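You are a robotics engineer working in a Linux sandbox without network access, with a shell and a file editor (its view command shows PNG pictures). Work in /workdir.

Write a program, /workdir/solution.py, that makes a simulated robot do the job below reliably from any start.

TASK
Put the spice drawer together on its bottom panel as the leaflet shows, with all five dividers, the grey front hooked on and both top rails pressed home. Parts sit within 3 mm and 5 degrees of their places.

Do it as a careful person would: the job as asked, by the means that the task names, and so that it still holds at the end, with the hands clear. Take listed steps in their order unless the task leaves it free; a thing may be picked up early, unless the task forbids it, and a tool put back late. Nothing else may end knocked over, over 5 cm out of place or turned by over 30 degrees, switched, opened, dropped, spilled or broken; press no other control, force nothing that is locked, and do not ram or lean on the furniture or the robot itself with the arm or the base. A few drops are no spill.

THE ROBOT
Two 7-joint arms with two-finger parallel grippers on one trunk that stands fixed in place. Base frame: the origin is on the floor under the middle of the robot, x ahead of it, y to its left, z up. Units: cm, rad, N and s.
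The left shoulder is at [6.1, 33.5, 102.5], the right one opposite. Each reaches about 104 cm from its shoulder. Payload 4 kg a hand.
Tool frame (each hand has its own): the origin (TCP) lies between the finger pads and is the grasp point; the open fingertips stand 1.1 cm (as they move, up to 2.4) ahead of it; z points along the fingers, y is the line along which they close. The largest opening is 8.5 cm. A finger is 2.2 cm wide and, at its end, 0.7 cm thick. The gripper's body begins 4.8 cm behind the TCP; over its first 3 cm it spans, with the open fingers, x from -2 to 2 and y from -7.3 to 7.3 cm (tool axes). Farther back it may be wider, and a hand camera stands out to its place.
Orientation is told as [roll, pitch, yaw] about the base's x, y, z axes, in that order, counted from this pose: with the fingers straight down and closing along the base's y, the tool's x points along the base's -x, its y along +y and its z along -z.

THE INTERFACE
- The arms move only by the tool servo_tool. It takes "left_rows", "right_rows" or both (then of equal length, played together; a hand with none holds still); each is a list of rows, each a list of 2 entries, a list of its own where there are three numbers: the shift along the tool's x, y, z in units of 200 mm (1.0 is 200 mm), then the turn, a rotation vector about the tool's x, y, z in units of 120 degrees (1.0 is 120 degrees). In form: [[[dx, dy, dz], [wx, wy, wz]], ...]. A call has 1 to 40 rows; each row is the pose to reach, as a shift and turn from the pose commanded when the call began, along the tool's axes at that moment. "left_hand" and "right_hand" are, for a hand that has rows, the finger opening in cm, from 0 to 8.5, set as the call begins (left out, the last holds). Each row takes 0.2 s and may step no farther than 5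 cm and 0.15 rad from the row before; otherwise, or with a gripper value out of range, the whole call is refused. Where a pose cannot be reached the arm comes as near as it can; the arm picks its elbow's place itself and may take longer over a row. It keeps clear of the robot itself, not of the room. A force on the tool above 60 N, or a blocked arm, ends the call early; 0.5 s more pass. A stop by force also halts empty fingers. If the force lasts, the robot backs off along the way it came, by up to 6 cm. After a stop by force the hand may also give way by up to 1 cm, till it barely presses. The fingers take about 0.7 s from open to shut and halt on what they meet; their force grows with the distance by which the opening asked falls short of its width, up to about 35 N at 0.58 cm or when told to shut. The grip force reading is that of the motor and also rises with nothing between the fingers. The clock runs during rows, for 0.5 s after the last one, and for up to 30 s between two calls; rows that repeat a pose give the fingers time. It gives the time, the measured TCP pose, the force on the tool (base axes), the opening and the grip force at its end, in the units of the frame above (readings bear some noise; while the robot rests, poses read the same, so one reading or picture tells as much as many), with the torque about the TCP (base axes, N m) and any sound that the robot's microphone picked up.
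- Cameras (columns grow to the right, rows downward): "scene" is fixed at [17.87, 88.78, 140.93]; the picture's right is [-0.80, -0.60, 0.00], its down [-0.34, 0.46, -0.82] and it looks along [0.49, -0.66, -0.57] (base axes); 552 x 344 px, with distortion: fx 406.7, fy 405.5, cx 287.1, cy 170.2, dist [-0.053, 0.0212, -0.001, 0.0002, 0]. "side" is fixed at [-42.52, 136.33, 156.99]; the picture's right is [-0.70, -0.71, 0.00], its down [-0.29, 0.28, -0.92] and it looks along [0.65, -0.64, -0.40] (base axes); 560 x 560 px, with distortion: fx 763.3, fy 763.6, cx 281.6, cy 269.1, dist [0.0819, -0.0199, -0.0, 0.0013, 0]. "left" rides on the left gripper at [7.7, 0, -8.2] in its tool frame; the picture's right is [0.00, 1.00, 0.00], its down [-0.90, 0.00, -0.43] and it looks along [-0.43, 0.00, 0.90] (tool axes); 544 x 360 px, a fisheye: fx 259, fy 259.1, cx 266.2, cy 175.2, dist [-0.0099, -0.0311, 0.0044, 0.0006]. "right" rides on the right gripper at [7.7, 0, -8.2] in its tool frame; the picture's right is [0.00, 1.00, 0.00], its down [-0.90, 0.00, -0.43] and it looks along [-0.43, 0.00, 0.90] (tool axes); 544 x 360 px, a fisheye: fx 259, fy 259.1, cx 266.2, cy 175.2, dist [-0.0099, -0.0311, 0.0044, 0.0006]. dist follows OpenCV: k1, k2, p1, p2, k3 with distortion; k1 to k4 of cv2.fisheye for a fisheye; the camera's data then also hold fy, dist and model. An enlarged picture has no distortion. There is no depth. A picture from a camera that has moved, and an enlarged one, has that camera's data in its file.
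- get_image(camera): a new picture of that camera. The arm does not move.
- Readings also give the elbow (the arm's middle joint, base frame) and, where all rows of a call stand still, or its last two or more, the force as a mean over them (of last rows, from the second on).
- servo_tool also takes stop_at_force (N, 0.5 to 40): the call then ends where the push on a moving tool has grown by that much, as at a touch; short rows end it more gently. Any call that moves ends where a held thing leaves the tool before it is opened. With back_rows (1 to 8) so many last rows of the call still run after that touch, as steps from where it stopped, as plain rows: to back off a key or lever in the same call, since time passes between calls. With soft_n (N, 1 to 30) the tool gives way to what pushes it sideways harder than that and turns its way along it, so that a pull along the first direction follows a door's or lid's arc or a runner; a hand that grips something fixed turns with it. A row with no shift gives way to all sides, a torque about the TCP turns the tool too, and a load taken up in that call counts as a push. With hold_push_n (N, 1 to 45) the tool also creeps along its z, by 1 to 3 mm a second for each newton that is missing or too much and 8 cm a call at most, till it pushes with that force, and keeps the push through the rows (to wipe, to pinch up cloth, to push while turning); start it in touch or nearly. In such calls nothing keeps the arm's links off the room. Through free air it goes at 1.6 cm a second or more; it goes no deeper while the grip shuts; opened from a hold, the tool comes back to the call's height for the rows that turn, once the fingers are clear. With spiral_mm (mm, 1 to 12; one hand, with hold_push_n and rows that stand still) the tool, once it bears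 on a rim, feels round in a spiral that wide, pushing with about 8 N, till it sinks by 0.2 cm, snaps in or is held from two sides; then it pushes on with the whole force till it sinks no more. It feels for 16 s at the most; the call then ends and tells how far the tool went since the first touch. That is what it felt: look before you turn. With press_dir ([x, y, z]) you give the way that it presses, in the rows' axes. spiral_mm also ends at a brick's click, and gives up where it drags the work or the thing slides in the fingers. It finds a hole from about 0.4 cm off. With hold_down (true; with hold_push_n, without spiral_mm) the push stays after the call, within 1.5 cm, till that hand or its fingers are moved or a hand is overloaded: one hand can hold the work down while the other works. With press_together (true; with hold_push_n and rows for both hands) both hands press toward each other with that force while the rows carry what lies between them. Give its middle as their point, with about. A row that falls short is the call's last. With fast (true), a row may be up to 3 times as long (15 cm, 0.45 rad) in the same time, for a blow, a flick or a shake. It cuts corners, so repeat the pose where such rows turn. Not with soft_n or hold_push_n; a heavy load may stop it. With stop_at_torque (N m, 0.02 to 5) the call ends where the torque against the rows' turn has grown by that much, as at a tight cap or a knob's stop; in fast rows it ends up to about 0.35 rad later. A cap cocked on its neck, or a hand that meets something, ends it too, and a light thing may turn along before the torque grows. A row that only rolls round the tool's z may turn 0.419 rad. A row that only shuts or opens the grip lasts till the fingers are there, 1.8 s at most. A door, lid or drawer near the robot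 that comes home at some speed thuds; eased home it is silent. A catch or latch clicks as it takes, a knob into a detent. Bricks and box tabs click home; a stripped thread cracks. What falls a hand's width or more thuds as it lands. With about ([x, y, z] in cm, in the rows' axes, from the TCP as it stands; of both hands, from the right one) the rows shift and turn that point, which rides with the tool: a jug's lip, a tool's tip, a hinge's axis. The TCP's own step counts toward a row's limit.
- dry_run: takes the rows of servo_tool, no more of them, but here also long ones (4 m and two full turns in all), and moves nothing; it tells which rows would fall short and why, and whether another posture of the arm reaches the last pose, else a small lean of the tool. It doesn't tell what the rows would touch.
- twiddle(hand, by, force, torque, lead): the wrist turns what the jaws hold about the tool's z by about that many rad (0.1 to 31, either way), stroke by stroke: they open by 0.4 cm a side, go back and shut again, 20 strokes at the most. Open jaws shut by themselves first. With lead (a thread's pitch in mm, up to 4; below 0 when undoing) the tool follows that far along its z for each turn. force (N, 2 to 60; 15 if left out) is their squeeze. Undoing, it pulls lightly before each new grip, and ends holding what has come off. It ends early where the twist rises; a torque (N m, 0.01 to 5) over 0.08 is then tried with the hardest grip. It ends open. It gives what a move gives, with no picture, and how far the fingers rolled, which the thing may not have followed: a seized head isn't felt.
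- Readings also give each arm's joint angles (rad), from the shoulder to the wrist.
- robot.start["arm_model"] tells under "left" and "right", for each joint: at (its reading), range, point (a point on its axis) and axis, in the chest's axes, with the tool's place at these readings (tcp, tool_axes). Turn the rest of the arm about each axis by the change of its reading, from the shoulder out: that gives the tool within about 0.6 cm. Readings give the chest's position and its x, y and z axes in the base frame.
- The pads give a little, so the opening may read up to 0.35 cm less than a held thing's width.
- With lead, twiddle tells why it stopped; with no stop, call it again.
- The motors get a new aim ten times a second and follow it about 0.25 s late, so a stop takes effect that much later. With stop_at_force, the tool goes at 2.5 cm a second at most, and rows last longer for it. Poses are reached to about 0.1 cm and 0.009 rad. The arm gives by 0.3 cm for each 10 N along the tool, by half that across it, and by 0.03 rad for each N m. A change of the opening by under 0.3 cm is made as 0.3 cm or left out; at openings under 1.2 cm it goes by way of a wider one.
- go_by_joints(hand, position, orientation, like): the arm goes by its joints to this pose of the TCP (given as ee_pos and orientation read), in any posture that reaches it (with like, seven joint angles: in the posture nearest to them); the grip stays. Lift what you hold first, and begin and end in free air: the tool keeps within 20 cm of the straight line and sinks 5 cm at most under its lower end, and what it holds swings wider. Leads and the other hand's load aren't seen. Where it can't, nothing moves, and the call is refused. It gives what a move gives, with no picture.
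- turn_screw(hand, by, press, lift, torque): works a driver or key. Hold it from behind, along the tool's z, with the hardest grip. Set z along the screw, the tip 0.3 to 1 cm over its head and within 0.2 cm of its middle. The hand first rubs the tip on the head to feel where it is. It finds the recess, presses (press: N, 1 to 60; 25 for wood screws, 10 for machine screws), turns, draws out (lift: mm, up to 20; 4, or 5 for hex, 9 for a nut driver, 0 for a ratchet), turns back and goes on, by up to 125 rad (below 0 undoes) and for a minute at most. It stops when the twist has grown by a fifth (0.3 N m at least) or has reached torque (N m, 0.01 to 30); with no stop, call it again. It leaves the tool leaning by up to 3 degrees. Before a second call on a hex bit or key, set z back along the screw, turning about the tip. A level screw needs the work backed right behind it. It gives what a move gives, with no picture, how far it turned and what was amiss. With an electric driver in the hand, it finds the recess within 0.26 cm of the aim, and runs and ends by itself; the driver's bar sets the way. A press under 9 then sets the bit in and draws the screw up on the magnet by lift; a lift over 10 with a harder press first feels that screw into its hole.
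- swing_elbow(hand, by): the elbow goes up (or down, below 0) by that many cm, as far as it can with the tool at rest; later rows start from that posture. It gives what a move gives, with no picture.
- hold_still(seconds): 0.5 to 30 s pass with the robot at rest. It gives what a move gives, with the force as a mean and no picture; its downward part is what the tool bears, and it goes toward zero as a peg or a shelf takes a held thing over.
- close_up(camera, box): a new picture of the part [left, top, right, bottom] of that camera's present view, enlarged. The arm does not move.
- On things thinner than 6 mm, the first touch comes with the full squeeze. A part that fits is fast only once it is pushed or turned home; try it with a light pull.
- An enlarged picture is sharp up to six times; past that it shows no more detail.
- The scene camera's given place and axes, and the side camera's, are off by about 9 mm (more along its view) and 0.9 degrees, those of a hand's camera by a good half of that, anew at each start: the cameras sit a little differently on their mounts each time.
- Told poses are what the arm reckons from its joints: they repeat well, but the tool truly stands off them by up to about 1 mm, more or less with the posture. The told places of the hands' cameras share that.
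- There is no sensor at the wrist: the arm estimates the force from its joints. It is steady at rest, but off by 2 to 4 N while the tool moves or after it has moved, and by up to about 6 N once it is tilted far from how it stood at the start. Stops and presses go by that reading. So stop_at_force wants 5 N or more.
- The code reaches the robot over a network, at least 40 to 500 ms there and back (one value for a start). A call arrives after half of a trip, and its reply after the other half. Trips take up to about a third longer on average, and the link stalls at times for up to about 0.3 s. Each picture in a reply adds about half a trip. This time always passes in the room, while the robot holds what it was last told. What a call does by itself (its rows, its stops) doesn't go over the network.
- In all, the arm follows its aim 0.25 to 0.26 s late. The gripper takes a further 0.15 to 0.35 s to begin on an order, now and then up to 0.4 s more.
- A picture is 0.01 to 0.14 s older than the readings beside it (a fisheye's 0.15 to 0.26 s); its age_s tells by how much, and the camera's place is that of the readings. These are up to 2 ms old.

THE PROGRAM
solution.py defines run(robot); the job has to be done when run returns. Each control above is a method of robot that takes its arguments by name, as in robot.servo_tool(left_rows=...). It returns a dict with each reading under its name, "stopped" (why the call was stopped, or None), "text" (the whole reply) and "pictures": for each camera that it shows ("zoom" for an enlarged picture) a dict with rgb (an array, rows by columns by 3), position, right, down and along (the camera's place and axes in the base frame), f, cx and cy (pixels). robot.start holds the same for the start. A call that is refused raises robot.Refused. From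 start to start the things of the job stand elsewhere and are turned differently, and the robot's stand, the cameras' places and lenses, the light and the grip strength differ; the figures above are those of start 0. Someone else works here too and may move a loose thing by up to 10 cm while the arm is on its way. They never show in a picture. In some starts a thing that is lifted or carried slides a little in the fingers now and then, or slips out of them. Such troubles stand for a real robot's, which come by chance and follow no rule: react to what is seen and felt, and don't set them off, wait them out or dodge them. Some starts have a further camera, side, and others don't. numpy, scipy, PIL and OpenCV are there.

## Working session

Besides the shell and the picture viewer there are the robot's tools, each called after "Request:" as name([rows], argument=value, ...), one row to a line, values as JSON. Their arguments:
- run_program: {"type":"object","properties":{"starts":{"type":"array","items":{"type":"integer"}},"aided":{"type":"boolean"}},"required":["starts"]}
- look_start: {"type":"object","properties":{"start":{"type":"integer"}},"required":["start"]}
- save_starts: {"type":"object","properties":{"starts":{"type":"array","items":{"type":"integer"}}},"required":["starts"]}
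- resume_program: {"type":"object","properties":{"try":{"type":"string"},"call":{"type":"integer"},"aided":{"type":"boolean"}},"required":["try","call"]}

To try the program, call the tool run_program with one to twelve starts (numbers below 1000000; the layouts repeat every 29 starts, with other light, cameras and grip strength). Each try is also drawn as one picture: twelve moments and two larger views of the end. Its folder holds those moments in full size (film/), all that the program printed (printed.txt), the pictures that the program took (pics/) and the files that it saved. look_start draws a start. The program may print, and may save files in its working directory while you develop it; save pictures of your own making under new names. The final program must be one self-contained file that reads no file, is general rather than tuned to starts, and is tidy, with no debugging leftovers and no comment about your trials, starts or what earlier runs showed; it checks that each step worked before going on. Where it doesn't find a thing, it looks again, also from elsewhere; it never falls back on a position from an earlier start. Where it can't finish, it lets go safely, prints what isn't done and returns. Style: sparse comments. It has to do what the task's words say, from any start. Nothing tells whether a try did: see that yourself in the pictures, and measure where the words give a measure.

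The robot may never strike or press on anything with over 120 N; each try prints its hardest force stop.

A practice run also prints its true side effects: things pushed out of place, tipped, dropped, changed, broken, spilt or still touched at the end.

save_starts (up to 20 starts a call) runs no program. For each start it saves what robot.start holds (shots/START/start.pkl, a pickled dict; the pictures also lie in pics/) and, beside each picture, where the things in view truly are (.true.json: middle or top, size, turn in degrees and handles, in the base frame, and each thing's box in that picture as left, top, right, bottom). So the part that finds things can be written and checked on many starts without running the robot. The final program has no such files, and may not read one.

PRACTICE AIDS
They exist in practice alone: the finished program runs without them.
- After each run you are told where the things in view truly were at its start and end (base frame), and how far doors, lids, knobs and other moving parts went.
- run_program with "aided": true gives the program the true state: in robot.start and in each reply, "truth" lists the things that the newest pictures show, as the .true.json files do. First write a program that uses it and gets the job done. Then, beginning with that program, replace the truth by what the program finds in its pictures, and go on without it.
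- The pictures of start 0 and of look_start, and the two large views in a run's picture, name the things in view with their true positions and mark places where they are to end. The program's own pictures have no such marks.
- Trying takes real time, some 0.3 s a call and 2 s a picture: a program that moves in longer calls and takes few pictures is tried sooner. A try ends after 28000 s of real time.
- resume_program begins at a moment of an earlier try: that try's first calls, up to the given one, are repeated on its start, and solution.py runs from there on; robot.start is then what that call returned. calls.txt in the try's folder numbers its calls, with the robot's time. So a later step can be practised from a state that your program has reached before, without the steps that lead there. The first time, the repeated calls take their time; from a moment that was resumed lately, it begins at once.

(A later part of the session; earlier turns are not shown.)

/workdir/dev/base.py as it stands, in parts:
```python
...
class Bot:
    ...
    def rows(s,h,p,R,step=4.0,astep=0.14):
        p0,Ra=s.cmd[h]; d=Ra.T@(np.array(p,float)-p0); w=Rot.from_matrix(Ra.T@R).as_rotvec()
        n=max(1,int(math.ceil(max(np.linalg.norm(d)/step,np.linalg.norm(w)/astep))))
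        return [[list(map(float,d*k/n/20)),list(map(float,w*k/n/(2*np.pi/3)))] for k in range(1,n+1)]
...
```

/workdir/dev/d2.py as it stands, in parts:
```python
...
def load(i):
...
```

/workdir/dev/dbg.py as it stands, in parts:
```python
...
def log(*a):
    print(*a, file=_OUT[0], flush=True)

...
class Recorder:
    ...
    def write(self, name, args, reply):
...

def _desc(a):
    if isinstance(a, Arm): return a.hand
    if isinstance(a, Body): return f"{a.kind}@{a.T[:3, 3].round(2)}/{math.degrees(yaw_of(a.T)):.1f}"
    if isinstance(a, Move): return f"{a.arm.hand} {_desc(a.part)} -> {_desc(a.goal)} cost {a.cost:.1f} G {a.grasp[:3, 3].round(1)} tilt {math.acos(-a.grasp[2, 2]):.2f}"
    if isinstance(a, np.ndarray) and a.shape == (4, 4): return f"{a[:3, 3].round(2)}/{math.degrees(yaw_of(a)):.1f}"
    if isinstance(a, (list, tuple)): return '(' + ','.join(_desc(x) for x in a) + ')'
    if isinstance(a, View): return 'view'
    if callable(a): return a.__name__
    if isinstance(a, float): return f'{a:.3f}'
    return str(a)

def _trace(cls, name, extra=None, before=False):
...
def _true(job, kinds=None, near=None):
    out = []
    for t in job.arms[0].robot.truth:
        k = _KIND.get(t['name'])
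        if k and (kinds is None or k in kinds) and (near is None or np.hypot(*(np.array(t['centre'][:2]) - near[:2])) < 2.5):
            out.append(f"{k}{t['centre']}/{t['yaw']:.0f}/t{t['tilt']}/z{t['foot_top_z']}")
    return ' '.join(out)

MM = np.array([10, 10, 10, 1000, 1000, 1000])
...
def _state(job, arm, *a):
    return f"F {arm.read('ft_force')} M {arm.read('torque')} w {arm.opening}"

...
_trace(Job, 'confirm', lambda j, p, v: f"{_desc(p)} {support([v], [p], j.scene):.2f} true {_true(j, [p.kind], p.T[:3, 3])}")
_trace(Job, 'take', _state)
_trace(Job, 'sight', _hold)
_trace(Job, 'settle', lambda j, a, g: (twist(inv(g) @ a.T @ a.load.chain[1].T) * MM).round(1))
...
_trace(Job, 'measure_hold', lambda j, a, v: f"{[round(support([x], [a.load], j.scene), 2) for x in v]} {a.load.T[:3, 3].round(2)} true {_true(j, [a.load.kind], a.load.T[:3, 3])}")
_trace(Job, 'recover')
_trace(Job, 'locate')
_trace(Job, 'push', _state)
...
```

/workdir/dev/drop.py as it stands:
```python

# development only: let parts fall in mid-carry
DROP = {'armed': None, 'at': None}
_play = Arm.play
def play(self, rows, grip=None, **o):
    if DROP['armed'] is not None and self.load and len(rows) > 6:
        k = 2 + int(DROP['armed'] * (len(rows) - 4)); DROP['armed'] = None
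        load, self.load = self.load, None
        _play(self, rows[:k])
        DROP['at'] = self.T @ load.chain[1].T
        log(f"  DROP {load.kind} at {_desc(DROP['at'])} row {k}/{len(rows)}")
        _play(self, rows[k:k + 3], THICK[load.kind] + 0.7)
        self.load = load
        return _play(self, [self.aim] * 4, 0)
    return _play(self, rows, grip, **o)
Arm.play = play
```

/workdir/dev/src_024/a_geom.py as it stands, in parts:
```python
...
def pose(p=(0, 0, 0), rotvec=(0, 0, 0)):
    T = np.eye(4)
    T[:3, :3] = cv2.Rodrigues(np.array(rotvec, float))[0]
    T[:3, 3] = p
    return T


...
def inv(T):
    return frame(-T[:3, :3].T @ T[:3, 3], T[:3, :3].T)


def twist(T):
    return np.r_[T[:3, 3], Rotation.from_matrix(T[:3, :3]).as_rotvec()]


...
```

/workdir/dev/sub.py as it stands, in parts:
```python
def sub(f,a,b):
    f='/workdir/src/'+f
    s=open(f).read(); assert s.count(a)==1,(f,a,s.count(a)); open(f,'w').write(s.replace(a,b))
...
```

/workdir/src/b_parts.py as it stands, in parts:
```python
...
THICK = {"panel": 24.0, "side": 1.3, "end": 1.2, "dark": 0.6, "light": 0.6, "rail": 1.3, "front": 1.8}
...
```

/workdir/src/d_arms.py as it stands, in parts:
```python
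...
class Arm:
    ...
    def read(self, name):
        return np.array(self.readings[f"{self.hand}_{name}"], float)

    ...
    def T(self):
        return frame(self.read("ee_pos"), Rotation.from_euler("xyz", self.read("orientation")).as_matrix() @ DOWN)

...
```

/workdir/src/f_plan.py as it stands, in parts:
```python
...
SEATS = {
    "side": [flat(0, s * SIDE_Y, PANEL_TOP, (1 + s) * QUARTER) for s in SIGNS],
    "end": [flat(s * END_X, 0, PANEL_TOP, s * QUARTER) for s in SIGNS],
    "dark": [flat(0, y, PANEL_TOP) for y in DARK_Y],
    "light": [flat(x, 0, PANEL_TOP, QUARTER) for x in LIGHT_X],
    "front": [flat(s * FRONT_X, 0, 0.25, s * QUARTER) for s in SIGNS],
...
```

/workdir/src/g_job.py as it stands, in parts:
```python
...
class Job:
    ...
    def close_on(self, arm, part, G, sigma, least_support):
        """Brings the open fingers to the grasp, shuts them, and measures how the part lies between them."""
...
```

```bash
cd /workdir && sed -n 340,640p src/g_job.py
```

```text
        self.close_on(arm, part, G, (0.15, 0.15, 0.15, 0.02, 0.01, 0.01), 0)

    def pick_up(self, part, finals):
        """Lifts a stray part by a grasp that is free. Returns the arm and the grasp, or None."""
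        obstacles = [b for b in self.scene if b is not part] + [Body(COMBS, rack.chain) for rack in self.racks]
        options = [(cost + strain(arm, T[None], 8)[0] / 3 + 3 * (1 + T[2, 2]), arm, G)
                   for arm in self.arms for cost, G in any_grasps(part.kind) for T in [part.T @ G] if T[2, 2] < -0.3]
        for arm, G in in_turn(part.kind, [o for o in options if o[0] < math.inf], finals):
            T, out = part.T @ G, part.T @ backed(G, 6)
            opening = T[2, 2] < -0.3 and not arm.failed_at(T) and opening_for(arm, part, G, obstacles)
            if not opening:
                continue
            self.park(arm.other)
            try:
                self.fly(arm, out, grip=opening)
                self.approach(arm, part, G, opening)
            except Trouble as trouble:
                print(f"Looking again: {trouble}.")
                self.release(arm, opening - 1.4, (out - T)[:3, 3])
                arm.bad_grasps.append(T)
                return None
            self.strays.remove(part)
            arm.go(raised(arm.aim, 2.5), pace=0.6)
            return arm, G
        return None

    def hand_over(self, giver, finals):
        """Passes the held part to the other hand. Returns that arm and its grasp."""
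        part, taker, held, tries = giver.load, giver.other, inv(giver.hold), 0
        options = [(cost, taker, G) for cost, G in any_grasps(part.kind) if cost < 2.5 and abs(G[0, 3] - held[0, 3]) > 5]
        for arm, G in in_turn(part.kind, options, finals):
            P = meeting_pose(giver, held, G, part.kind) if arm is taker and hands_clear(part.kind, held, G) else None
            if P is None or tries > 3:
                continue
            tries, width, aside = tries + 1, width_at(part.kind, G), pose((0, 0, -10))
            self.park(taker)
            giver.travel([giver.drawn_in(raised(giver.aim, max(BENCH + 22 - giver.aim[2, 3], 0)), 72)], [P @ held])
            try:
                taker.travel([], [P @ backed(G, 6) @ aside], grip=width + 1.6)
                views = [giver.look(), taker.look()]
                part.chain[0] = views[0].chain[0]
                part.chain[1].loosen((0.3, 0.3, 0.3, 0.03, 0.03, 0.03))
                fit(views, [part], self.scene, widths=(0.4, 0.2, 0.1, 0.05))
                self.approach(taker, part, G, width + 1.6)
            except Trouble as trouble:
                print(f"Trying again: {trouble}.")
                self.release(taker, width, (P @ backed(G, 6) - P @ G)[:3, 3])
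                taker.move(taker.aim @ aside)
                continue
            giver.load = None
            self.release(giver, giver.load_width, (P @ backed(held, 6) - P @ held)[:3, 3])
            giver.move(giver.aim @ aside)
            self.park(giver)
            return taker, G
        raise Trouble(f"the {part.kind} could not be passed to the {taker.hand} hand")

    def retrieve(self, part):
        """Picks up a stray part and passes it on until a hand holds it upright. Returns the move to go on with."""
        self.seek(part)
        at_home = Body(part.shape, [Node(part.home)], part.kind)
        finals = sorted((move for seat in self.free_seats(part.kind) for move in
                         itertools.islice(easy_moves(self.arms, at_home, self.base.T @ seat), 10)), key=lambda m: m.cost)
        try:
            held = self.pick_up(part, finals)
            for _ in range(4 * bool(held)):
                for move in finals:
                    if move.grasp is held[1]:
                        return move._replace(part=part)
                held = self.hand_over(held[0], finals)
        except Slipped as trouble:
            print(f"Looking again: {trouble}.")
            self.strays.append(part)
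            return None
        if held:
            raise Trouble(f"no hand gets hold of the {part.kind} the right way up")
        return None

    # Fitting parts

    def target(self, kind, seat):
        """The seat, shifted with the walls that guide the part."""
        walls = [b for b in self.placed if b.kind == GUIDE[kind]]
        if not walls:
            return self.base.T @ seat
        tips = []
        for tip in apply(seat, TIPS):
            wall = min(walls, key=lambda b: abs(apply(inv(b.seat), tip)[1]))
            tips.append(apply(wall.chain[1].T @ inv(wall.seat), tip))
        way = tips[1] - tips[0]
        return self.base.T @ flat(*np.mean(tips, 0)[:2], seat[2, 3], math.atan2(way[1], way[0]))

    def settle(self, arm, goal):
        """Brings the held part to the goal. The joints stick a little, so each try comes in afresh."""
        aim = goal @ inv(arm.hold)
        for k in range(10):
            miss = twist(inv(goal) @ arm.T @ arm.hold)
            if abs(miss[5]) < 0.0015 + 0.0002 * k and np.abs(miss[3:5]).max() < 0.006:
                break
            arm.play([raised(aim, 0.8) @ pose((0, 0, 0), self.random.normal(0, 0.02, 3)), aim, aim])
        for k in range(12):
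            miss = twist(inv(goal) @ arm.T @ arm.hold)
            if np.abs(miss[:2]).max() < 0.02 + 0.002 * k and abs(miss[2]) < 0.08:
                break
            aim = frame((goal - arm.T @ arm.hold + arm.T)[:3, 3], arm.aim[:3, :3])
            away = np.r_[self.random.normal(0, 0.3, 2), self.random.uniform(0.5, 1)]
            arm.play([pose(away) @ aim, aim, aim])

    def heights(self, arm, goal):
        """How far the two ends of the held part are above the goal."""
        return apply(inv(goal) @ arm.T @ arm.hold, TIPS)[:, 2]

    def enter(self, arm, seat):
        """Lowers the held part a little way into its grooves or onto its pegs, circling to find them."""
        kind, caught = arm.load.kind, 0
        entry = ENTRY[kind]
        # The front comes down with its foot swung out, clear of the panel's edge.
        lean = pose((0, 0, 5.2)) @ pose(rotvec=(-0.025 * (kind == "front"), 0, 0)) @ pose((0, 0, -5.2))
        depth = min(0.65, entry - 0.3)
        for along, across in NUDGES:
            arm.go(raised(self.target(kind, seat), entry + 0.3) @ lean @ inv(arm.hold), pace=1.5)
            self.check_hold(arm, self.sight(arm, zoom=True))
            nudge = flat(along * (-caught or 1), across / (1 + abs(caught)), 0, across * caught / 22)
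            self.settle(arm, raised(self.target(kind, seat), entry + 0.3) @ nudge @ lean)
            top = arm.aim
            circling = [(min(0.12, 0.015 * (31 - k)), 1.1 * k, 0.2 + (depth + 0.1) * k / 31) for k in range(32)]
            rows = [pose((r * math.cos(a), r * math.sin(a), -drop)) @ top for r, a, drop in circling]
            arm.play(rows + rows[-1:])
            self.sight(arm)
            heights = self.heights(arm, self.base.T @ seat)
            if heights.max() < entry - depth / 2:
                return
            caught = np.sign(heights[1] - heights[0]) * (np.ptp(heights) > 0.15)
            arm.go(raised(top, 0.3))
        raise Trouble(f"the {kind} does not go in")

    def sink(self, arm, goal, measure):
        """Lowers the held part to the goal, working it past what it catches on. Returns whether it sits."""
        line = arm.aim
        for k, (along, across) in enumerate(NUDGES):
            if k:
                arm.go(raised(arm.T, 0.4))
            aim = frame(np.r_[line[:2, 3] + goal[:2, :2] @ (along, across), arm.aim[2, 3]], line[:3, :3])
            arm.move(aim, raised(aim, -self.heights(arm, goal).mean() - 0.2), pace=0.25, stop_at_force=7)
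            if self.heights(arm, goal).max() > 0.2:
                measure(arm)
            if self.heights(arm, goal).max() < 0.2 + 0.01 * k:
                return True
        return False

    def push(self, arm, force):
        arm.play([arm.aim] * 10, hold_push_n=force, press_dir=(-arm.aim[2, :3]).tolist())

    def press_home(self, arm, rail, snaps):
        """Presses a rail with the shut fingertips until it snaps."""
        lean = arm.aim[:3, :3]
        corners = apply(frame((0, 0, 0), lean), [(x, 0, fingertip(0)) for x in (-1.1, 1.1)])
        tip = corners[corners[:, 2].argmin()]
        for x in (0, -PEG_X / 2, PEG_X / 2, -PEG_X, PEG_X, 0):
            T = frame(apply(rail.T, (x, 0, HEIGHT["rail"])) - tip, lean)
            if arm.snaps > snaps or arm.kin.stretch(raised(T, 2)) > MAX_STRETCH:
                continue
            arm.go(raised(T, 2))
            arm.grip(0)
            arm.move(raised(T, -0.5), pace=0.3, stop_at_force=6)
            for force in (25, 45):
                if arm.snaps == snaps:
                    self.push(arm, force)
            arm.go(raised(T, 2))
        if arm.snaps == snaps:
            print("A rail was pressed hard all along, but gave no snap.")

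    def fit_part(self, arm, seat):
        kind, snaps = arm.load.kind, arm.snaps
        over = raised(self.target(kind, seat), max(ENTRY[kind] + 2, 7.6 * (kind == "front")))
        over = over @ pose((0, -0.7 * (kind == "front"), 0)) @ inv(arm.hold)
        midway = pose((min(self.base.T[0, 3] - over[0, 3], 0), 0, 0)) @ over
        self.fly(arm, raised(midway, BENCH + 10.5 - (over @ arm.hold)[2, 3]), arm.drawn_in(raised(over, 3), 72),
                 arm.drawn_in(over, 72))
        for W in itertools.islice(watch_poses(arm, arm.q, arm.load.shape, arm.T @ arm.hold), 4):
            with contextlib.suppress(Trouble):
                self.fly(arm.other, W, grip=8.5)
                break
        self.check_hold(arm, self.sight(arm))
        if kind == "front":
            arm.go(raised(self.target(kind, seat), ENTRY[kind] + 0.5) @ pose((0, -0.6, 0)) @ inv(arm.hold), pace=1.5)
        self.enter(arm, seat)
        if not self.sink(arm, self.base.T @ seat, self.sight):
            raise Trouble(f"the {kind} sticks above its seat")
        for force in {"rail": (12, 20, 28), "front": ()}.get(kind, (8,)):
            if arm.snaps == snaps:
                self.push(arm, force)
        self.release(arm, THICK[kind])

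    def check(self, arm, part, seat, snapped):
        """Looks at a part that was let go over its seat. It counts as fitted if it sits there."""
        kind = part.kind
        part.seat = min(self.free_seats(kind), key=lambda s: np.linalg.norm(s[:2, 3] - seat[:2, 3]))
        node = Node(inv(self.base.T) @ self.target(kind, part.seat))
        part.chain, probe, others = [self.base, node], Node(part.home), self.scene
        ghost, fits = Body(part.shape, [probe]), [(0.6, raised(part.T, 0 if snapped else 3))]
        self.placed.append(part)
        for rise in (6, 7):
            arm.move(arm.drawn_in(raised(arm.aim, rise), 71))
            views = [arm.look()]
            self.locate(views)
            for height in [0] if snapped else np.arange(0, ENTRY[kind] + 0.4, 0.4):
                probe.T = raised(part.T, height)
                probe.loosen((0.15, 0.15, 0.15, 0.02, 0.01, 0.01))
                fit(views, [ghost], others)
                score = support(views, [ghost], others)
                fits.append((score - 0.18 * (height > 0), probe.T))
                if score > 0.9:
                    break
            T = max(fits, key=lambda f: f[0])[1]
            miss = twist(inv(self.base.T @ part.seat) @ T)
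            if snapped or np.abs(miss[:3]).max() < 0.3:
                node.T = part.seat @ flat(miss[0], miss[1], 0, miss[5])
                node.prior, node.sigma = part.seat, np.array((0.05, 0.05, 0, 0.02 * (kind == "front"), 0, 0.003))
                return True
        self.placed.remove(part)
        part.chain = [Node(T)]
        return False

    def fit_next(self, kind):
        """One try at fitting a part of this kind."""
        self.search(group_of(kind))
        move = self.retrieve(self.strays[-1]) if self.strays else None
        if move is None and any(b.kind == kind for b in self.loose):
            move = self.take(kind)
        if move is None:
            return
        arm, part, seat, snaps = move.arm, move.part, inv(self.base.T) @ move.goal, move.arm.snaps
        try:
            arm.go(raised(arm.aim, 2.5), pace=0.8)
            self.check_hold(arm, self.glance(arm))
            self.fit_part(arm, seat)
        except Trouble as trouble:
            print(f"Trying again: {trouble}.")
            back = False
            with contextlib.suppress(Slipped):
                back = arm.load and self.put_back(arm)
            self.release(arm, THICK[kind])
            if back:
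                part.chain = [Node(part.home)]
                self.loose.append(part)
                if not isinstance(trouble, Slipped):
                    arm.bad_grasps.append(part.home @ move.grasp)
                    self.find_drawer()
                return
        over_seat = np.linalg.norm((part.T - self.base.T @ seat)[:2, 3]) < 1.5
        if not (over_seat and self.check(arm, part, seat, arm.snaps > snaps)):
            self.strays.append(part)
        elif kind == "rail":
            self.press_home(arm, part, snaps)
        self.park(arm.other)

    def assemble(self):
        self.find_drawer()
        self.calibrate(self.arms[0])
        self.centre = self.base.T[:2, 3]
        for kinds in list(GROUPS)[:3]:
            self.search(kinds)
        self.make_room()
        self.calibrate(self.arms[1])
        for kind in SEATS:
            for _ in range(COUNT[kind] + 8):
                if self.left_to_fit(kind):
                    self.fit_next(kind)
            if self.left_to_fit(kind):
                raise Trouble(f"the {kind} could not be fitted")
        self.find_drawer()

    def withdraw(self):
        """Sets down what a hand still holds, and takes both hands away."""
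        for arm in self.arms:
            with contextlib.suppress(Trouble):
                if arm.load:
                    arm.move(raised(arm.aim, -20), pace=0.5, stop_at_force=6)
                    self.release(arm, arm.load_width)
            with contextlib.suppress(Trouble):
                self.park(arm)


def run(robot):
    job = Job(robot)
    try:
        job.assemble()
        print("The drawer is assembled.")
    except Trouble as trouble:
        todo = ", ".join(f"{job.left_to_fit(kind)} {kind}" for kind in SEATS if job.left_to_fit(kind))
        print(f"Not done: {trouble}. Still to fit: {todo or 'nothing'}.")
    job.withdraw()
```

```bash
cd /workdir && cat dev/x7.py dev/xp.py dev/d6.py dev/replay.py dev/pics.py dev/calls.py; ls runs | tail -5; ls runs/025* | head -30
```

```text
def _run(robot):
    job = Job(robot)
    rng = np.random.default_rng(int(abs(robot.start['left_ee_pos'][0] * 1000 + robot.start['pictures']['left']['rgb'].sum())))
    stage = rng.choice(['side', 'end', 'dark', 'light'])
    fit_next = job.fit_next
    class Stop(Exception): pass
    def fn(kind):
        if kind != stage: return fit_next(kind)
        kinds = {'side': ['side', 'side'], 'end': ['end', 'end'], 'dark': ['dark', 'dark'], 'light': ['light', 'light']}[kind]
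        f0 = rng.uniform(0, 1)
        for i, kind in enumerate(kinds):
            move = job.plan(kind); arm, part = move.arm, move.part
            job.park(arm.other)
            try:
                job.fly(arm, arm.drawn_in(raised(part.T @ move.grasp, 9), 71), grip=THICK[kind] + 1.8)
                job.confirm(part, arm.look()); job.take(arm, part, move.grasp)
                DROP['armed'] = (f0 + 0.5 * i) % 1
                job.fit_part(arm, inv(job.base.T) @ move.goal)
            except Slipped as e: pass
            arm.move(raised(arm.aim, 4))
            x, y = DROP['at'][:2, 3]; views = []
            for dx, dy in ((-5, -9), (5, -9), (5, 9), (-5, 9)):
                v = job.view_from(arm, hand_pose((x + dx - 8, y + dy, BENCH + 24), 0, 0.5))
                views.append((v.picture, v.T, [(b.shape.boxes, b.T) for b in v.screens]))
            log('  TRUE', _true(job, [kind]))
            pickle.dump(dict(kind=kind, at=DROP['at'], home=part.home, views=views, truth=robot.truth, racks=[b.T for b in job.racks],
                             scene=[(b.kind, b.T) for b in job.scene], placed=len(job.placed), q=arm.q, hand=arm.hand), open(f'drop{i}.pkl', 'wb'))
        raise Stop
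    job.fit_next = fn
    try: job.assemble()
    except Stop: print('stage', stage)

class Live(BaseException):
    pass

def resumed(robot, folder, n):
    """Replays the log with the present sources up to call n, and gives the job as it stands then."""
    _OUT[0] = open('/dev/null', 'w')
    R = Recorder(None, f'/workdir/runs/{folder}/log.pkl', n, record=False)
    job = Job(R)
    try: job.assemble()
    except EndOfLog as e: print('replay:', e)
    R.robot, R.n, R.past, R.Refused = robot, n, [], robot.Refused
    R.file = open('log.pkl', 'wb')
    _OUT[0] = sys.stdout
    return job, R

def save(name, view):
    cv2.imwrite(name + '.png', view.rgb[:, :, ::-1].astype(np.uint8))
# offline: plans picks and handovers for the drop samples
import sys,time
a=sys.argv[1:]; sys.argv=['x']
exec(open('/workdir/dev/d2.py').read())
exec(open('/workdir/dev/dbg.py').read().split('class EndOfLog')[0])
for i in [int(x) for x in a] or [i for i in range(24) if i not in (17,19,20)]:
    d,views,scene=load(i); kind=d['kind']; t0=time.time()
    class R: start=_unpack(pickle.load(open(D[i].rsplit('/',1)[0]+'/log.pkl','rb'))[2])
    rd=dict(R.start); arms=[Arm(R,h,rd) for h in HANDS]; arms[0].other,arms[1].other=arms[::-1]
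    part=Body(SHAPES[kind],[Node(FOUND[i])],kind); home=Body(SHAPES[kind],[Node(d['home'])],kind)
    finals=sorted((m for seat in SEATS[kind] for m in itertools.islice(easy_moves(arms,home,scene[0].T@seat),10)),key=lambda m:m.cost)
    obstacles=scene+[Body(COMBS,[Node(T)]) for T in d['racks']]
    options=[(cost+strain(arm,T[None],8)[0]/3+3*(1+T[2,2]),arm,G) for arm in arms for cost,G in any_grasps(kind) for T in [part.T@G] if T[2,2]<-0.3]
    def desc(arm,G): return f"{arm.hand[0]} p{G[:3,3].round(1)} z{G[:3,2].round(1)}"
    s=f"{i} {kind} {part.T[:3,3].round(0)} up {part.T[:3,2].round(1)}: "; held=None
    for arm,G in in_turn(kind,[o for o in options if o[0]<math.inf],finals):
        o=(part.T@G)[2,2]<-0.3 and opening_for(arm,part,G,obstacles)
        if o: held=(arm,G); s+=desc(arm,G)+f" o{o:.1f} ({time.time()-t0:.0f}s)"; break
    for _ in range(4*bool(held)):
        if any(m.grasp is held[1] for m in finals): s+=' DONE'; break
        giver,H=held; taker=giver.other
        options=[(c,taker,G) for c,G in any_grasps(kind) if c<2.5 and abs(G[0,3]-H[0,3])>5]
        for arm,G in in_turn(kind,options,finals):
            P=meeting_pose(giver,H,G,kind) if arm is taker and hands_clear(kind,H,G) else None
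            if P is not None: held=(arm,G); s+=f"\n        -> {desc(arm,G)} at y{P[1,3]:.0f} x{P[:3,0].round(1)} up{P[:3,2].round(1)}"; break
        else: s+=' STUCK'; break
    print(s,f'{time.time()-t0:.0f}s',flush=True)
# usage: replay.py run_folder [upto] ; replays the log offline with the present sources
import glob,sys
for f in sorted(glob.glob(__import__('os').environ.get('SRC','/workdir/src')+'/[a-z]_*.py'))+['/workdir/dev/dbg.py']: exec(compile(open(f).read(),f,'exec'))
sys.path.insert(0,'/workdir/dev')
from mont import mont
def overlay(view,bodies,scene=(),up=1,width=0.05):
    im=cv2.resize(view.rgb[:,:,::-1].astype(np.uint8),None,fx=up,fy=up,interpolation=cv2.INTER_CUBIC)
    for e in read_edges([view],bodies,scene,0.25):
        m,w=e.match(width)
        for uv,n,ww in zip(e.uv,e.normal,w):
            t=np.array([n[1],-n[0]])*2.0/up
            a=((uv-t+0.5)*up-0.5)*16; b=((uv+t+0.5)*up-0.5)*16
            cv2.line(im,tuple(map(int,a)),tuple(map(int,b)),(0,255,0) if ww>0.2 else (0,0,255),1,cv2.LINE_AA,4)
    return im
VIEWS={}
_look=Arm.look
def look(self,*a,**k):
    v=_look(self,*a,**k); VIEWS[self.robot.n]=v
    for n in sorted(VIEWS)[:-12]: del VIEWS[n]
    return v
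Arm.look=look
def replay(folder,upto=10**9,quiet=False):
    if quiet: _OUT[0]=open('/dev/null','w')
    R=Recorder(None,folder+'/log.pkl',upto,record=False)
    job=Job(R)
    try: job.assemble()
    except (EndOfLog,Trouble) as e: print('ended:',repr(e))
    _OUT[0]=sys.stdout
    return job
if __name__=='__main__' and len(sys.argv)>1 and sys.argv[0].endswith('replay.py'):
    job=replay(sys.argv[1],*[int(a) for a in sys.argv[2:3]])
# usage: pics.py run_folder cols scale call numbers...  -> view/m.png
import sys,pickle,cv2
sys.path.insert(0,'/workdir/dev')
from mont import mont
L=[]
with open(sys.argv[1]+'/log.pkl','rb') as f:
    while True:
        try: L.append(pickle.load(f))
        except Exception: break
want=[]
for a in sys.argv[4:]:
    lo,_,hi=a.partition('-'); want+=range(int(lo),min(int(hi or lo),len(L)-1)+1)
ims,labels=[],[]
for n in want:
    r=L[n][2]
    if isinstance(r,dict):
        for k,p in r['pictures'].items():
            ims.append(cv2.imdecode(p['rgb'],1)[:,:,::-1].copy()); labels.append(f'{n} {k}')
mont(ims,'/workdir/view/m.png',int(sys.argv[2]),float(sys.argv[3]),labels); print(labels)
# usage: calls.py run_folder from to
import sys,pickle,numpy as np
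L=[]
with open(sys.argv[1]+'/log.pkl','rb') as f:
    while True:
        try: L.append(pickle.load(f))
        except Exception: break
for n in range(int(sys.argv[2]),min(int(sys.argv[3])+1,len(L))):
    name,a,r=L[n]
    if not isinstance(r,dict): print(n,name,a,r); continue
    h='right' if 'right_rows' in a or a.get('hand')=='right' or a.get('camera')=='right' else 'left'
    o={k:(len(v) if k.endswith('rows') else np.round(v,2).tolist() if isinstance(v,(list,float)) else v) for k,v in a.items()}
    g=lambda k:r.get(h+'_'+k)
    print(n,f"{r.get('t')}",name[:5],o,g('ee_pos'),g('orientation'),'F',g('ft_force'),'w',g('grip_width'),*( [g('joint angles')] if len(sys.argv)>4 else []),(r['stopped'] or '')[:60])
025_start132
025_start133
025_start134
025_start135
025_start136
runs/025_start125:
calls.txt
film
film.png
log.pkl
pics
printed.txt
solution.py
trace.txt

runs/025_start126:
calls.txt
film
film.png
log.pkl
pics
printed.txt
solution.py
trace.txt

runs/025_start127:
calls.txt
film
film.png
log.pkl
pics
printed.txt
solution.py
trace.txt
```

```bash
cd /workdir && python3 - <<'E'
exec(open('dev/sub.py').read())
sub('g_job.py','''        self.close_on(arm, part, G, (0.15, 0.15, 0.15, 0.02, 0.01, 0.01), 0)
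''','''        self.close_on(arm, part, G, (0.15, 0.15, 0.15, 0.02, 0.01, 0.01), 0)
        # The pads centre the part and square it.
        off = twist(arm.hold @ G) * (1, 0, 1, 0, 1, 0)
        part.first_hold = part.chain[1].T = pose(off[:3], off[3:]) @ inv(G)
''')
s=open('dev/dbg.py').read()
s=s.replace("_trace(Job, 'take', _state)\n","_trace(Job, 'take')\n_trace(Job, 'close_on', lambda j, a, p, G, *r: f\"off {(twist(a.hold @ G) * MM).round(1)} \" + _state(j, a))\n")
s=s.replace("_trace(Job, 'recover')\n","""_trace(Job, 'seek', lambda j, p: f"{_pose(p.T)} true {_true(j, [p.kind])}")
_trace(Job, 'pick_up')
_trace(Job, 'approach')
_trace(Job, 'hand_over', before=True)
_trace(Job, 'retrieve', before=True)
""")
s=s.replace("def _desc(a):\n","def _pose(T):\n    return f'{T[:3, 3].round(1)} x{T[:3, 0].round(2)} up{T[:3, 2].round(2)}'\n\ndef _desc(a):\n")
s=s.replace("    if isinstance(a, np.ndarray) and a.shape == (4, 4): return","    if isinstance(a, np.ndarray) and a.shape == (4, 4) and a[2, 2] < 0.99: return f'{a[:3, 3].round(1)} z{a[:3, 2].round(2)}'\n    if isinstance(a, list) and len(a) > 8: return f'[{len(a)}]'\n    if isinstance(a, np.ndarray) and a.shape == (4, 4): return")
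open('dev/dbg.py','w').write(s)
open('dev/drop.py','w').write('''
# development only: let parts fall in mid-carry
DROP = {'armed': None, 'at': None, 'p': 0.3, 'kinds': None, 'most': 4, 'rng': None, 'had': []}
_play = Arm.play
def play(self, rows, grip=None, **o):
    if DROP['armed'] is not None and self.load and len(rows) > 6:
        f, DROP['armed'] = DROP['armed'], None
        load, self.load = self.load, None
        k = 0 if f < 0 else 2 + int(f * (len(rows) - 4))
        _play(self, rows[:k])
        DROP['at'] = self.T @ load.chain[1].T
        log(f"  DROP {load.kind} at {_desc(DROP['at'])} row {k}/{len(rows)}")
        print(f"DROP {load.kind} {k}/{len(rows)}")
        _play(self, rows[k:k + 3] if k else [self.aim] * 3, THICK[load.kind] + 0.7)
        self.load = load
        return _play(self, [self.aim] * 4, 0)
    return _play(self, rows, grip, **o)
Arm.play = play
_fit_part = Job.fit_part
def fit_part(self, arm, seat):
    if DROP['rng'] is None:
        st = arm.robot.start
        DROP['rng'] = np.random.default_rng(int(abs(st['left_ee_pos'][0] * 1000 + np.asarray(st['pictures']['left']['rgb']).sum())))
    rng, part = DROP['rng'], arm.load
    if part not in DROP['had'] and len(DROP['had']) < DROP['most'] and part.kind in (DROP['kinds'] or SEATS) and rng.random() < DROP['p']:
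        DROP['had'].append(part); DROP['armed'] = rng.uniform(-0.15, 1)
    return _fit_part(self, arm, seat)
Job.fit_part = fit_part
''')
E
echo "DROP.update(p=0.5, most=2)" > dev/cfg.py; dev/build.sh dev/dbg.py dev/drop.py dev/cfg.py
```

```text
1891 solution.py
```

Request:
run_program(starts=[140,141,142,143], aided=true)

```text
start 140: the program ran to its end; ended at 988 s after 594 calls; force stops 0; side effects: none; picture: runs/026_start140/film.png
truly, at the start (base frame, cm): drawer bottom middle [74.1, 14.6, 75.2], turned 102.0 degrees; drawer side middle [77.4, 47.0, 78.0], turned -92.0 degrees; drawer end middle [77.2, 42.7, 77.6], turned 88.0 degrees; dark divider middle [71.2, -7.1, 77.3], turned -91.0 degrees; drawer side middle [77.0, 38.3, 78.0], turned 88.0 degrees; drawer end middle [76.9, 34.0, 77.6], turned -92.0 degrees; dark divider middle [71.0, -14.5, 77.3], turned -91.0 degrees; light divider middle [71.3, -3.4, 77.3], turned -91.0 degrees; light divider middle [71.1, -10.8, 77.3], turned -91.0 degrees; light divider middle [71.0, -18.2, 77.3], turned -91.0 degrees; grey shaker front middle [84.7, 60.4, 78.4], turned -98.0 degrees; walnut top rail middle [76.7, -24.2, 74.6], turned -84.0 degrees; walnut top rail middle [68.2, -32.9, 74.6], turned -107.0 degrees; divider rack middle [71.1, -10.8, 75.1], turned -91.0 degrees
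truly, at the end (base frame, cm): drawer bottom middle [69.6, 15.2, 75.2], turned 105.0 degrees; drawer side middle [66.5, 26.1, 78.4], turned -75.0 degrees; drawer end middle [59.0, 12.2, 78.0], turned 15.0 degrees; dark divider middle [68.6, 18.7, 77.7], turned -75.0 degrees; drawer side middle [72.6, 4.3, 78.4], turned 106.0 degrees; drawer end middle [80.1, 18.1, 78.0], turned -165.0 degrees; dark divider middle [70.6, 11.7, 77.7], turned -75.0 degrees; light divider middle [64.4, 13.7, 77.7], turned -165.0 degrees; light divider middle [69.6, 15.2, 77.7], turned -165.0 degrees; light divider middle [74.8, 16.6, 77.7], turned -165.0 degrees; grey shaker front middle [56.7, 11.7, 78.5], turned 15.0 degrees; walnut top rail middle [66.5, 26.1, 81.5], turned -75.0 degrees; walnut top rail middle [72.6, 4.3, 81.5], turned -74.0 degrees; maple clamping caul middle [75.2, -68.3, 90.4], turned 89.0 degrees; board rack middle [77.1, 40.3, 75.1], turned -92.0 degrees; maple clamping caul middle [82.1, -68.7, 90.4], turned 89.0 degrees
DROP side 4/16
Trying again: the side slipped out of the left hand.
DROP end 2/20
Trying again: the end slipped out of the left hand.
Looking again: the fingers did not close on the rail.
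The drawer is assembled.
calls 594 t 988.1

start 141: the program ran to its end; ended at 1130 s after 516 calls; force stops 0; side effects: none; picture: runs/026_start141/film.png
truly, at the start (base frame, cm): drawer bottom middle [67.7, 9.6, 75.2], turned -86.0 degrees; drawer side middle [68.0, 40.0, 78.0], turned -88.0 degrees; drawer end middle [68.2, 35.7, 77.6], turned 92.0 degrees; dark divider middle [70.8, -13.8, 77.3], turned -92.0 degrees; drawer side middle [68.4, 31.4, 78.0], turned 92.0 degrees; drawer end middle [68.5, 27.0, 77.6], turned -88.0 degrees; dark divider middle [70.6, -21.2, 77.3], turned -92.0 degrees; light divider middle [71.0, -10.1, 77.3], turned -92.0 degrees; light divider middle [70.7, -17.5, 77.3], turned -92.0 degrees; light divider middle [70.4, -24.9, 77.3], turned -92.0 degrees; grey shaker front middle [68.9, 54.4, 78.4], turned 64.0 degrees; walnut top rail middle [69.8, -30.7, 74.6], turned 84.0 degrees; walnut top rail middle [72.8, -39.3, 74.6], turned 78.0 degrees; board rack middle [68.3, 33.5, 75.1], turned -88.0 degrees; divider rack middle [70.7, -17.5, 75.1], turned -92.0 degrees
truly, at the end (base frame, cm): drawer bottom middle [65.8, 9.7, 75.2], turned -87.0 degrees; drawer side middle [65.1, 21.1, 78.4], turned -87.0 degrees; drawer end middle [54.8, 9.2, 78.0], turned 3.0 degrees; dark divider middle [65.9, 6.1, 77.7], turned -87.0 degrees; drawer side middle [66.3, -1.6, 78.4], turned 93.0 degrees; drawer end middle [76.6, 10.3, 78.0], turned -177.0 degrees; dark divider middle [65.6, 13.3, 77.7], turned -87.0 degrees; light divider middle [71.1, 10.0, 77.7], turned -177.0 degrees; light divider middle [60.4, 9.5, 77.7], turned -177.0 degrees; light divider middle [65.8, 9.7, 77.7], turned 3.0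 degrees; grey shaker front middle [52.4, 9.0, 78.5], turned 3.0 degrees; walnut top rail middle [66.3, -1.6, 81.5], turned 93.0 degrees; walnut top rail middle [65.1, 21.1, 81.5], turned 93.0 degrees; maple clamping caul middle [70.2, -73.3, 90.4], turned 89.0 degrees; board rack middle [68.3, 33.6, 75.1], turned -88.0 degrees; maple clamping caul middle [77.1, -73.7, 90.4], turned 89.0 degrees
DROP light 20/23
Trying again: the light slipped out of the left hand.
DROP light 19/22
Trying again: the light slipped out of the right hand.
Looking again: the fingers did not close on the rail.
The drawer is assembled.
calls 516 t 1129.4

start 142: the program ran to its end; ended at 1476 s after 1017 calls; force stops 0; side effects: none; picture: runs/026_start142/film.png
truly, at the start (base frame, cm): drawer bottom middle [57.9, 29.8, 75.2], turned -98.0 degrees; drawer side middle [54.7, 61.0, 78.0], turned -98.0 degrees; drawer end middle [54.1, 56.7, 77.6], turned 82.0 degrees; dark divider middle [56.6, 7.6, 77.3], turned -98.0 degrees; drawer side middle [53.5, 52.4, 78.0], turned 82.0 degrees; drawer end middle [53.0, 48.0, 77.6], turned -98.0 degrees; dark divider middle [55.5, 0.3, 77.3], turned -98.0 degrees; light divider middle [57.1, 11.3, 77.3], turned -98.0 degrees; light divider middle [56.1, 4.0, 77.3], turned -98.0 degrees; light divider middle [55.0, -3.4, 77.3], turned -98.0 degrees; grey shaker front middle [66.1, 78.4, 78.4], turned 112.0 degrees; walnut top rail middle [67.4, -10.1, 74.6], turned -91.0 degrees; walnut top rail middle [59.1, -16.4, 74.6], turned 76.0 degrees; divider rack middle [56.1, 4.0, 75.1], turned -98.0 degrees; board rack middle [53.8, 54.5, 75.1], turned -98.0 degrees; drawer leaflet middle [86.2, 25.9, 87.3], turned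 -82.0 degrees
truly, at the end (base frame, cm): drawer bottom middle [57.8, 30.1, 75.2], turned -97.0 degrees; drawer side middle [59.2, 41.4, 78.4], turned -97.0 degrees; drawer end middle [68.6, 28.8, 78.0], turned 173.0 degrees; dark divider middle [58.0, 31.8, 75.5], turned 50.0 degrees; drawer side middle [56.3, 18.9, 78.4], turned 83.0 degrees; drawer end middle [46.9, 31.5, 78.0], turned -7.0 degrees; dark divider middle [55.8, 0.4, 77.3], turned -97.0 degrees; light divider middle [57.0, 11.4, 77.3], turned -98.0 degrees; light divider middle [56.1, 4.0, 77.3], turned -98.0 degrees; light divider middle [55.1, -3.3, 77.3], turned -98.0 degrees; grey shaker front middle [66.1, 78.4, 78.4], turned 112.0 degrees; walnut top rail middle [67.4, -10.1, 74.6], turned -91.0 degrees; walnut top rail middle [59.1, -16.4, 74.6], turned 76.0 degrees; maple clamping caul middle [60.2, -53.3, 90.4], turned 89.0 degrees; maple clamping caul middle [67.1, -53.7, 90.4], turned 89.0 degrees; maple clamping caul middle [73.5, -53.8, 90.4], turned 93.0 degrees
DROP end 5/24
Trying again: the end slipped out of the left hand.
DROP dark 8/12
Trying again: the dark slipped out of the left hand.
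Trying again: the dark sticks above its seat.
Trying again: the dark sticks above its seat.
Trying again: the dark sticks above its seat.
Trying again: the dark sticks above its seat.
Trying again: the dark slid in the fingers.
Trying again: the dark sticks above its seat.
Trying again: the dark sticks above its seat.
Trying again: the dark sticks above its seat.
Trying again: the dark sticks above its seat.
Not done: the dark could not be fitted. Still to fit: 1 dark, 3 light, 1 front, 2 rail.
calls 1017 t 1476.2

start 143: the program ran to its end; ended at 258 s after 127 calls; force stops 0; side effects: dr side0 on the floor; picture: runs/026_start143/film.png
truly, at the start (base frame, cm): drawer bottom middle [68.2, 20.8, 75.2], turned 91.0 degrees; drawer side middle [72.3, 51.0, 78.0], turned -89.0 degrees; drawer end middle [72.4, 46.7, 77.6], turned 91.0 degrees; dark divider middle [69.2, 0.0, 77.3], turned -86.0 degrees; drawer side middle [72.5, 42.3, 78.0], turned 91.0 degrees; drawer end middle [72.6, 38.0, 77.6], turned -89.0 degrees; dark divider middle [69.7, -7.4, 77.3], turned -86.0 degrees; light divider middle [68.9, 3.7, 77.3], turned -86.0 degrees; light divider middle [69.4, -3.7, 77.3], turned -86.0 degrees; light divider middle [70.0, -11.0, 77.3], turned -86.0 degrees; grey shaker front middle [92.9, 59.1, 78.4], turned -87.0 degrees; walnut top rail middle [72.4, -18.9, 74.6], turned -85.0 degrees; walnut top rail middle [75.9, -24.6, 74.6], turned 96.0 degrees; divider rack middle [69.4, -3.7, 75.1], turned -86.0 degrees; board rack middle [72.5, 44.5, 75.1], turned -89.0 degrees
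truly, at the end (base frame, cm): drawer bottom middle [64.4, 20.5, 75.2], turned 90.0 degrees; drawer side middle [36.7, -51.1, 0.6], turned 60.0 degrees; drawer end middle [72.4, 46.7, 77.6], turned 92.0 degrees; dark divider middle [69.2, 0.0, 77.3], turned -86.0 degrees; drawer side middle [72.5, 42.3, 78.0], turned 91.0 degrees; drawer end middle [72.6, 38.0, 77.6], turned -89.0 degrees; dark divider middle [70.3, -7.3, 77.3], turned -86.0 degrees; light divider middle [68.9, 3.7, 77.3], turned -86.0 degrees; light divider middle [69.4, -3.8, 77.3], turned -86.0 degrees; light divider middle [70.0, -11.1, 77.3], turned -86.0 degrees; grey shaker front middle [92.9, 59.1, 78.4], turned -87.0 degrees; walnut top rail middle [72.4, -18.9, 74.6], turned -85.0 degrees; walnut top rail middle [75.9, -24.6, 74.6], turned 96.0 degrees; maple clamping caul middle [75.2, -63.2, 90.4], turned 89.0 degrees; board rack middle [72.5, 44.5, 75.1], turned -89.0 degrees; maple clamping caul middle [82.2, -63.7, 90.4], turned 89.0 degrees
DROP side 2/12
Trying again: the side slipped out of the left hand.
Trying again: the left arm finds no way there.
Not done: the left arm did not arrive (left hand out of reach, approached as far as the arm can: row 3 (row 3: joint 7 at its end (1 is at the shoulder); short by 4.1 cm and 0.035 rad)). Still to fit: 2 side, 2 end, 2 dark, 3 light, 1 front, 2 rail.
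calls 127 t 258.0
```

```bash
cd /workdir && for s in 140 141 142 143; do echo == $s; grep -n -E "DROP|seek|pick_up|hand_over|retrieve|approach|RAISED|!!" runs/026_start$s/trace.txt | grep -v "heard: a snap\|sounds" | cut -c1-330 | head -34; done
```

```text
== 140
31:  DROP side at [75.67 31.42 84.39]/1.4 row 4/16
32:    !! call 53 servo_tool: None ['heard: thud']
34:[57 t=118] retrieve(side@[73.57 21.21 84.44]/6.7) ...
40:  [57-65] seek(side@[73.57 21.21 84.44]/6.7) -> None [74.2 24.2 75.9] x[0.99 0.13 0.  ] up[ 0.13 -0.99 -0.  ] true side[77.4, 47.0, 78.0]/-92/t0/z[74.8, 81.2] side[74.6, 21.0, 75.8]/23/t90/z[75.2, 76.5]
42:  [66-72] approach(left, side@[74.24 24.24 75.88]/7.6, [-3.2  1.4  2.8] z[ 0. -1.  0.], 7.200) -> None 
43:  [65-73] pick_up(side@[74.24 24.24 75.88]/7.6, [11]) -> (left,[-3.2  1.4  2.8] z[ 0. -1.  0.]) 
44:[73 t=151] hand_over(left, [11]) ...
46:  [78-84] approach(right, side@[56.01 -0.05 96.29]/-30.2, [ 3.2 -0.2  2.8] z[ 0.  1. -0.], 7.200) -> None 
47:  [73-91] hand_over(left, [11]) -> (right,[ 3.2 -0.2  2.8] z[ 0.  1. -0.]) 
48:[91 t=184] hand_over(right, [11]) ...
50:  [95-101] approach(left, side@[54.36 -1.25 96.87]/-59.6, [-3.5  0.   5.6] z[ 0.75  0.   -0.66], 2.900) -> None 
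51:  [91-108] hand_over(right, [11]) -> (left,[-3.5  0.   5.6] z[ 0.75  0.   -0.66]) 
52:  [57-108] retrieve(side@[73.57 21.21 84.44]/6.7) -> left side@[54.26 -1.2  96.89]/-59.6 -> [72.66  4.28 75.18]/15.9 cost 1.4 G [-3.5  0.   5.6] tilt 0.85 
96:  DROP end at [76.75 33.72 84.52]/178.5 row 2/20
98:[183 t=326] retrieve(end@[75.1  29.7  84.46]/160.3) ...
104:  [183-192] seek(end@[75.1  29.7  84.46]/160.3) -> None [76.5 31.5 75.4] x[-0.97  0.22  0.13] up[ 0.13 -0.01  0.99] true end[77.2, 42.5, 77.6]/88/t0/z[74.8, 80.4] end[76.9, 31.3, 78.2]/-103/t7/z[74.0, 82.3]
106:  [195-202] approach(left, end@[76.49 31.46 75.4 ]/167.4, [3.3 0.  5.6] z[-0.64  0.   -0.76], 2.800) -> None 
107:  [192-204] pick_up(end@[76.49 31.46 75.4 ]/167.4, [17]) -> (left,[3.3 0.  5.6] z[-0.64  0.   -0.76]) 
108:  [183-204] retrieve(end@[75.1  29.7  84.46]/160.3) -> left end@[76.48 31.32 75.4 ]/167.4 -> [80.06 18.21 75.22]/105.9 cost 1.8 G [3.3 0.  5.6] tilt 0.70 
297:    !! call 526 servo_tool: None ['heard: snap']
304:  [537-540] close_on(right, rail@[ 68.23 -32.64  74.  ]/163.2, [0.7 0.  2.8] z[-0.52  0.   -0.85], (0.200,0.200,0.030,0.005,0.003,0.020), 0.750) RAISED Trouble: the fingers did not close on the rail
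328:    !! call 583 servo_tool: None ['heard: snap']
== 141
19:    !! call 24 servo_tool: stopped in row 1 (left hand): the held thing left the tool; the commanded pose is now the measured one []
158:  DROP light at [65.53 10.07 84.48]/93.1 row 20/23
163:[260 t=581] retrieve(light@[70.91 10.03 78.26]/92.9) ...
169:  [260-268] seek(light@[70.91 10.03 78.26]/92.9) -> None [70.3 10.6 80.9] x[-0.09  0.99  0.1 ] up[1.   0.09 0.01] true light[71.0, -10.1, 77.3]/-92/t0/z[74.8, 79.8] light[72.9, 10.8, 80.9]/-87/t90/z[79.6, 82.3] light[70.4, -24.9, 77.3]/-92/t0/z[74.8, 79.8]
171:  [269-275] approach(left, light@[70.35 10.57 80.93]/95.3, [10.4  1.4  2.5] z[-0.3  -0.96  0.  ], 6.600) -> None 
172:  [268-276] pick_up(light@[70.35 10.57 80.93]/95.3, [22]) -> (left,[10.4  1.4  2.5] z[-0.3  -0.96  0.  ]) 
173:[276 t=624] hand_over(left, [22]) ...
175:  [280-286] approach(right, light@[ 55.93  -1.76 100.81]/179.7, [ 3.2  -0.   -0.08]/-180.0, 2.200) -> None 
176:  [276-291] hand_over(left, [22]) -> (right,[ 3.2  -0.   -0.08]/-180.0) 
177:[291 t=654] hand_over(right, [22]) ...
179:  [295-301] approach(left, light@[54.84  7.88 99.07]/150.6, [1. 0. 5.] z[-0.75  0.   -0.66], 2.200) -> None 
180:    !! call 305 servo_tool: None ['right hand out of reach, approached as far as the arm can: row 3 (row 3: joint 4 at its end (1 is at the shoulder); short by 1.8 cm and 0.0 rad)']
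181:  [291-306] hand_over(right, [22]) -> (left,[1. 0. 5.] z[-0.75  0.   -0.66]) 
182:  [260-306] retrieve(light@[70.91 10.03 78.26]/92.9) -> left light@[54.88  7.89 99.03]/150.6 -> [60.23  9.52 75.2 ]/92.7 cost 0.6 G [1. 0. 5.] tilt 0.85 
205:  DROP light at [65.58  9.77 84.46]/-87.2 row 19/22
271:    !! call 458 servo_tool: None ['heard: snap']
278:  [468-471] close_on(right, rail@[ 69.68 -30.69  74.  ]/173.5, [0.7 0.  2.8] z[-0.52  0.   -0.85], (0.200,0.200,0.030,0.005,0.003,0.020), 0.750) RAISED Trouble: the fingers did not close on the rail
303:    !! call 505 servo_tool: None ['heard: snap']
== 142
93:  DROP end at [54.93 51.33 84.56]/10.0 row 5/24
95:[169 t=285] retrieve(end@[55.73 46.23 84.5 ]/26.9) ...
101:  [169-177] seek(end@[55.73 46.23 84.5 ]/26.9) -> None [56.7 47.  78. ] x[ 0.99 -0.12 -0.  ] up[-0.09 -0.77 -0.63] true end[56.4, 44.8, 76.2]/-97/t129/z[73.9, 78.4] end[47.2, 31.4, 78.0]/-8/t0/z[75.2, 80.8]
103:  [178-184] approach(left, end@[56.68 47.05 77.97]/-6.9, [ 0.   -0.   -0.06]/0.0, 2.200) -> None 
104:  [177-185] pick_up(end@[56.68 47.05 77.97]/-6.9, [10]) -> (left,[ 0.   -0.   -0.06]/0.0) 
105:[185 t=317] hand_over(left, [10]) ...
107:  [191-197] approach(right, end@[ 55.15  -8.53 100.64]/-149.8, [ 6.4 -0.2  2.8] z[ 0.  1. -0.], 7.200) -> None 
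108:  [185-202] hand_over(left, [10]) -> (right,[ 6.4 -0.2  2.8] z[ 0.  1. -0.]) 
109:[202 t=348] hand_over(right, [10]) ...
111:  [206-212] approach(left, end@[55.03  8.32 97.08]/-29.8, [-0.7  0.   5.6] z[ 0.52  0.   -0.85], 2.800) -> None 
112:  [202-217] hand_over(right, [10]) -> (left,[-0.7  0.   5.6] z[ 0.52  0.   -0.85]) 
113:  [169-217] retrieve(end@[55.73 46.23 84.5 ]/26.9) -> left end@[54.97  8.29 97.09]/-29.8 -> [68.86 28.54 75.23]/82.6 cost 0.2 G [-0.7  0.   5.6] tilt 0.55 
136:  DROP dark at [57.53 26.32 84.63]/172.3 row 8/12
== 143
21:    !! call 27 servo_tool: stopped in row 1 (left hand): the held thing left the tool; the commanded pose is now the measured one []
34:  DROP side at [72.23 50.95 84.49]/-178.5 row 2/12
36:[55 t=117] retrieve(side@[68.67 42.43 84.48]/-179.4) ...
42:  [55-63] seek(side@[68.67 42.43 84.48]/-179.4) -> None [71.4 47.9 76.2] x[-1.   -0.02  0.  ] up[ 0. -0.  1.] true side[71.3, 47.9, 79.4]/-89/t0/z[76.2, 82.6] side[72.5, 42.3, 78.0]/91/t0/z[74.8, 81.2]
44:  [64-71] approach(left, side@[71.36 47.87 76.19]/-178.6, [3.2 0.  6.9] z[ 0.  0. -1.], 2.900) -> None 
45:  [63-72] pick_up(side@[71.36 47.87 76.19]/-178.6, [10]) -> (left,[3.2 0.  6.9] z[ 0.  0. -1.]) 
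46:[72 t=155] hand_over(left, [10]) ...
48:  [81-87] approach(right, side@[ 56.94 -11.88  97.13]/29.7, [-3.2 -0.2  2.8] z[ 0.  1. -0.], 7.200) -> None 
49:  [72-93] hand_over(left, [10]) -> (right,[-3.2 -0.2  2.8] z[ 0.  1. -0.]) 
50:[93 t=189] hand_over(right, [10]) ...
52:  [99-105] approach(left, side@[ 58.2  -11.2   97.84]/60.2, [3.3 0.  5.6] z[-0.64  0.   -0.76], 2.900) -> None 
53:    !! call 109 servo_tool: None ['right hand out of reach, approached as far as the arm can: row 2 (row 2: joint 6 at its end (1 is at the shoulder); short by 3.2 cm and 0.0 rad)']
54:  [93-113] hand_over(right, [10]) -> (left,[3.3 0.  5.6] z[-0.64  0.   -0.76]) 
55:  [55-113] retrieve(side@[68.67 42.43 84.48]/-179.4) -> left side@[ 58.21 -11.18  97.88]/60.0 -> [64.36 31.89 75.27]/-179.8 cost 3.1 G [3.3 0.  5.6] tilt 0.70 
57:    !! refused go_by_joints it found no way there; nothing moved
59:    !! call 119 servo_tool: None ['left hand out of reach, approached as far as the arm can: row 3 (row 3: joint 7 at its end (1 is at the shoulder); short by 4.1 cm and 0.035 rad)']
60:  [117-119] put_back(left) RAISED Trouble: the left arm did not arrive (left hand out of reach, approached as far as the arm can: row 3 (row 3: joint 7 at its end (1 is at the shoulder); short by 4.1 cm and 0.035 rad))
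61:  [55-119] fit_next(side) RAISED Trouble: the left arm did not arrive (left hand out of reach, approached as far as the arm can: row 3 (row 3: joint 7 at its end (1 is at the shoulder); short by 4.1 cm and 0.035 rad))
62:    !! call 123 servo_tool: None ['heard: thud, thud']
```

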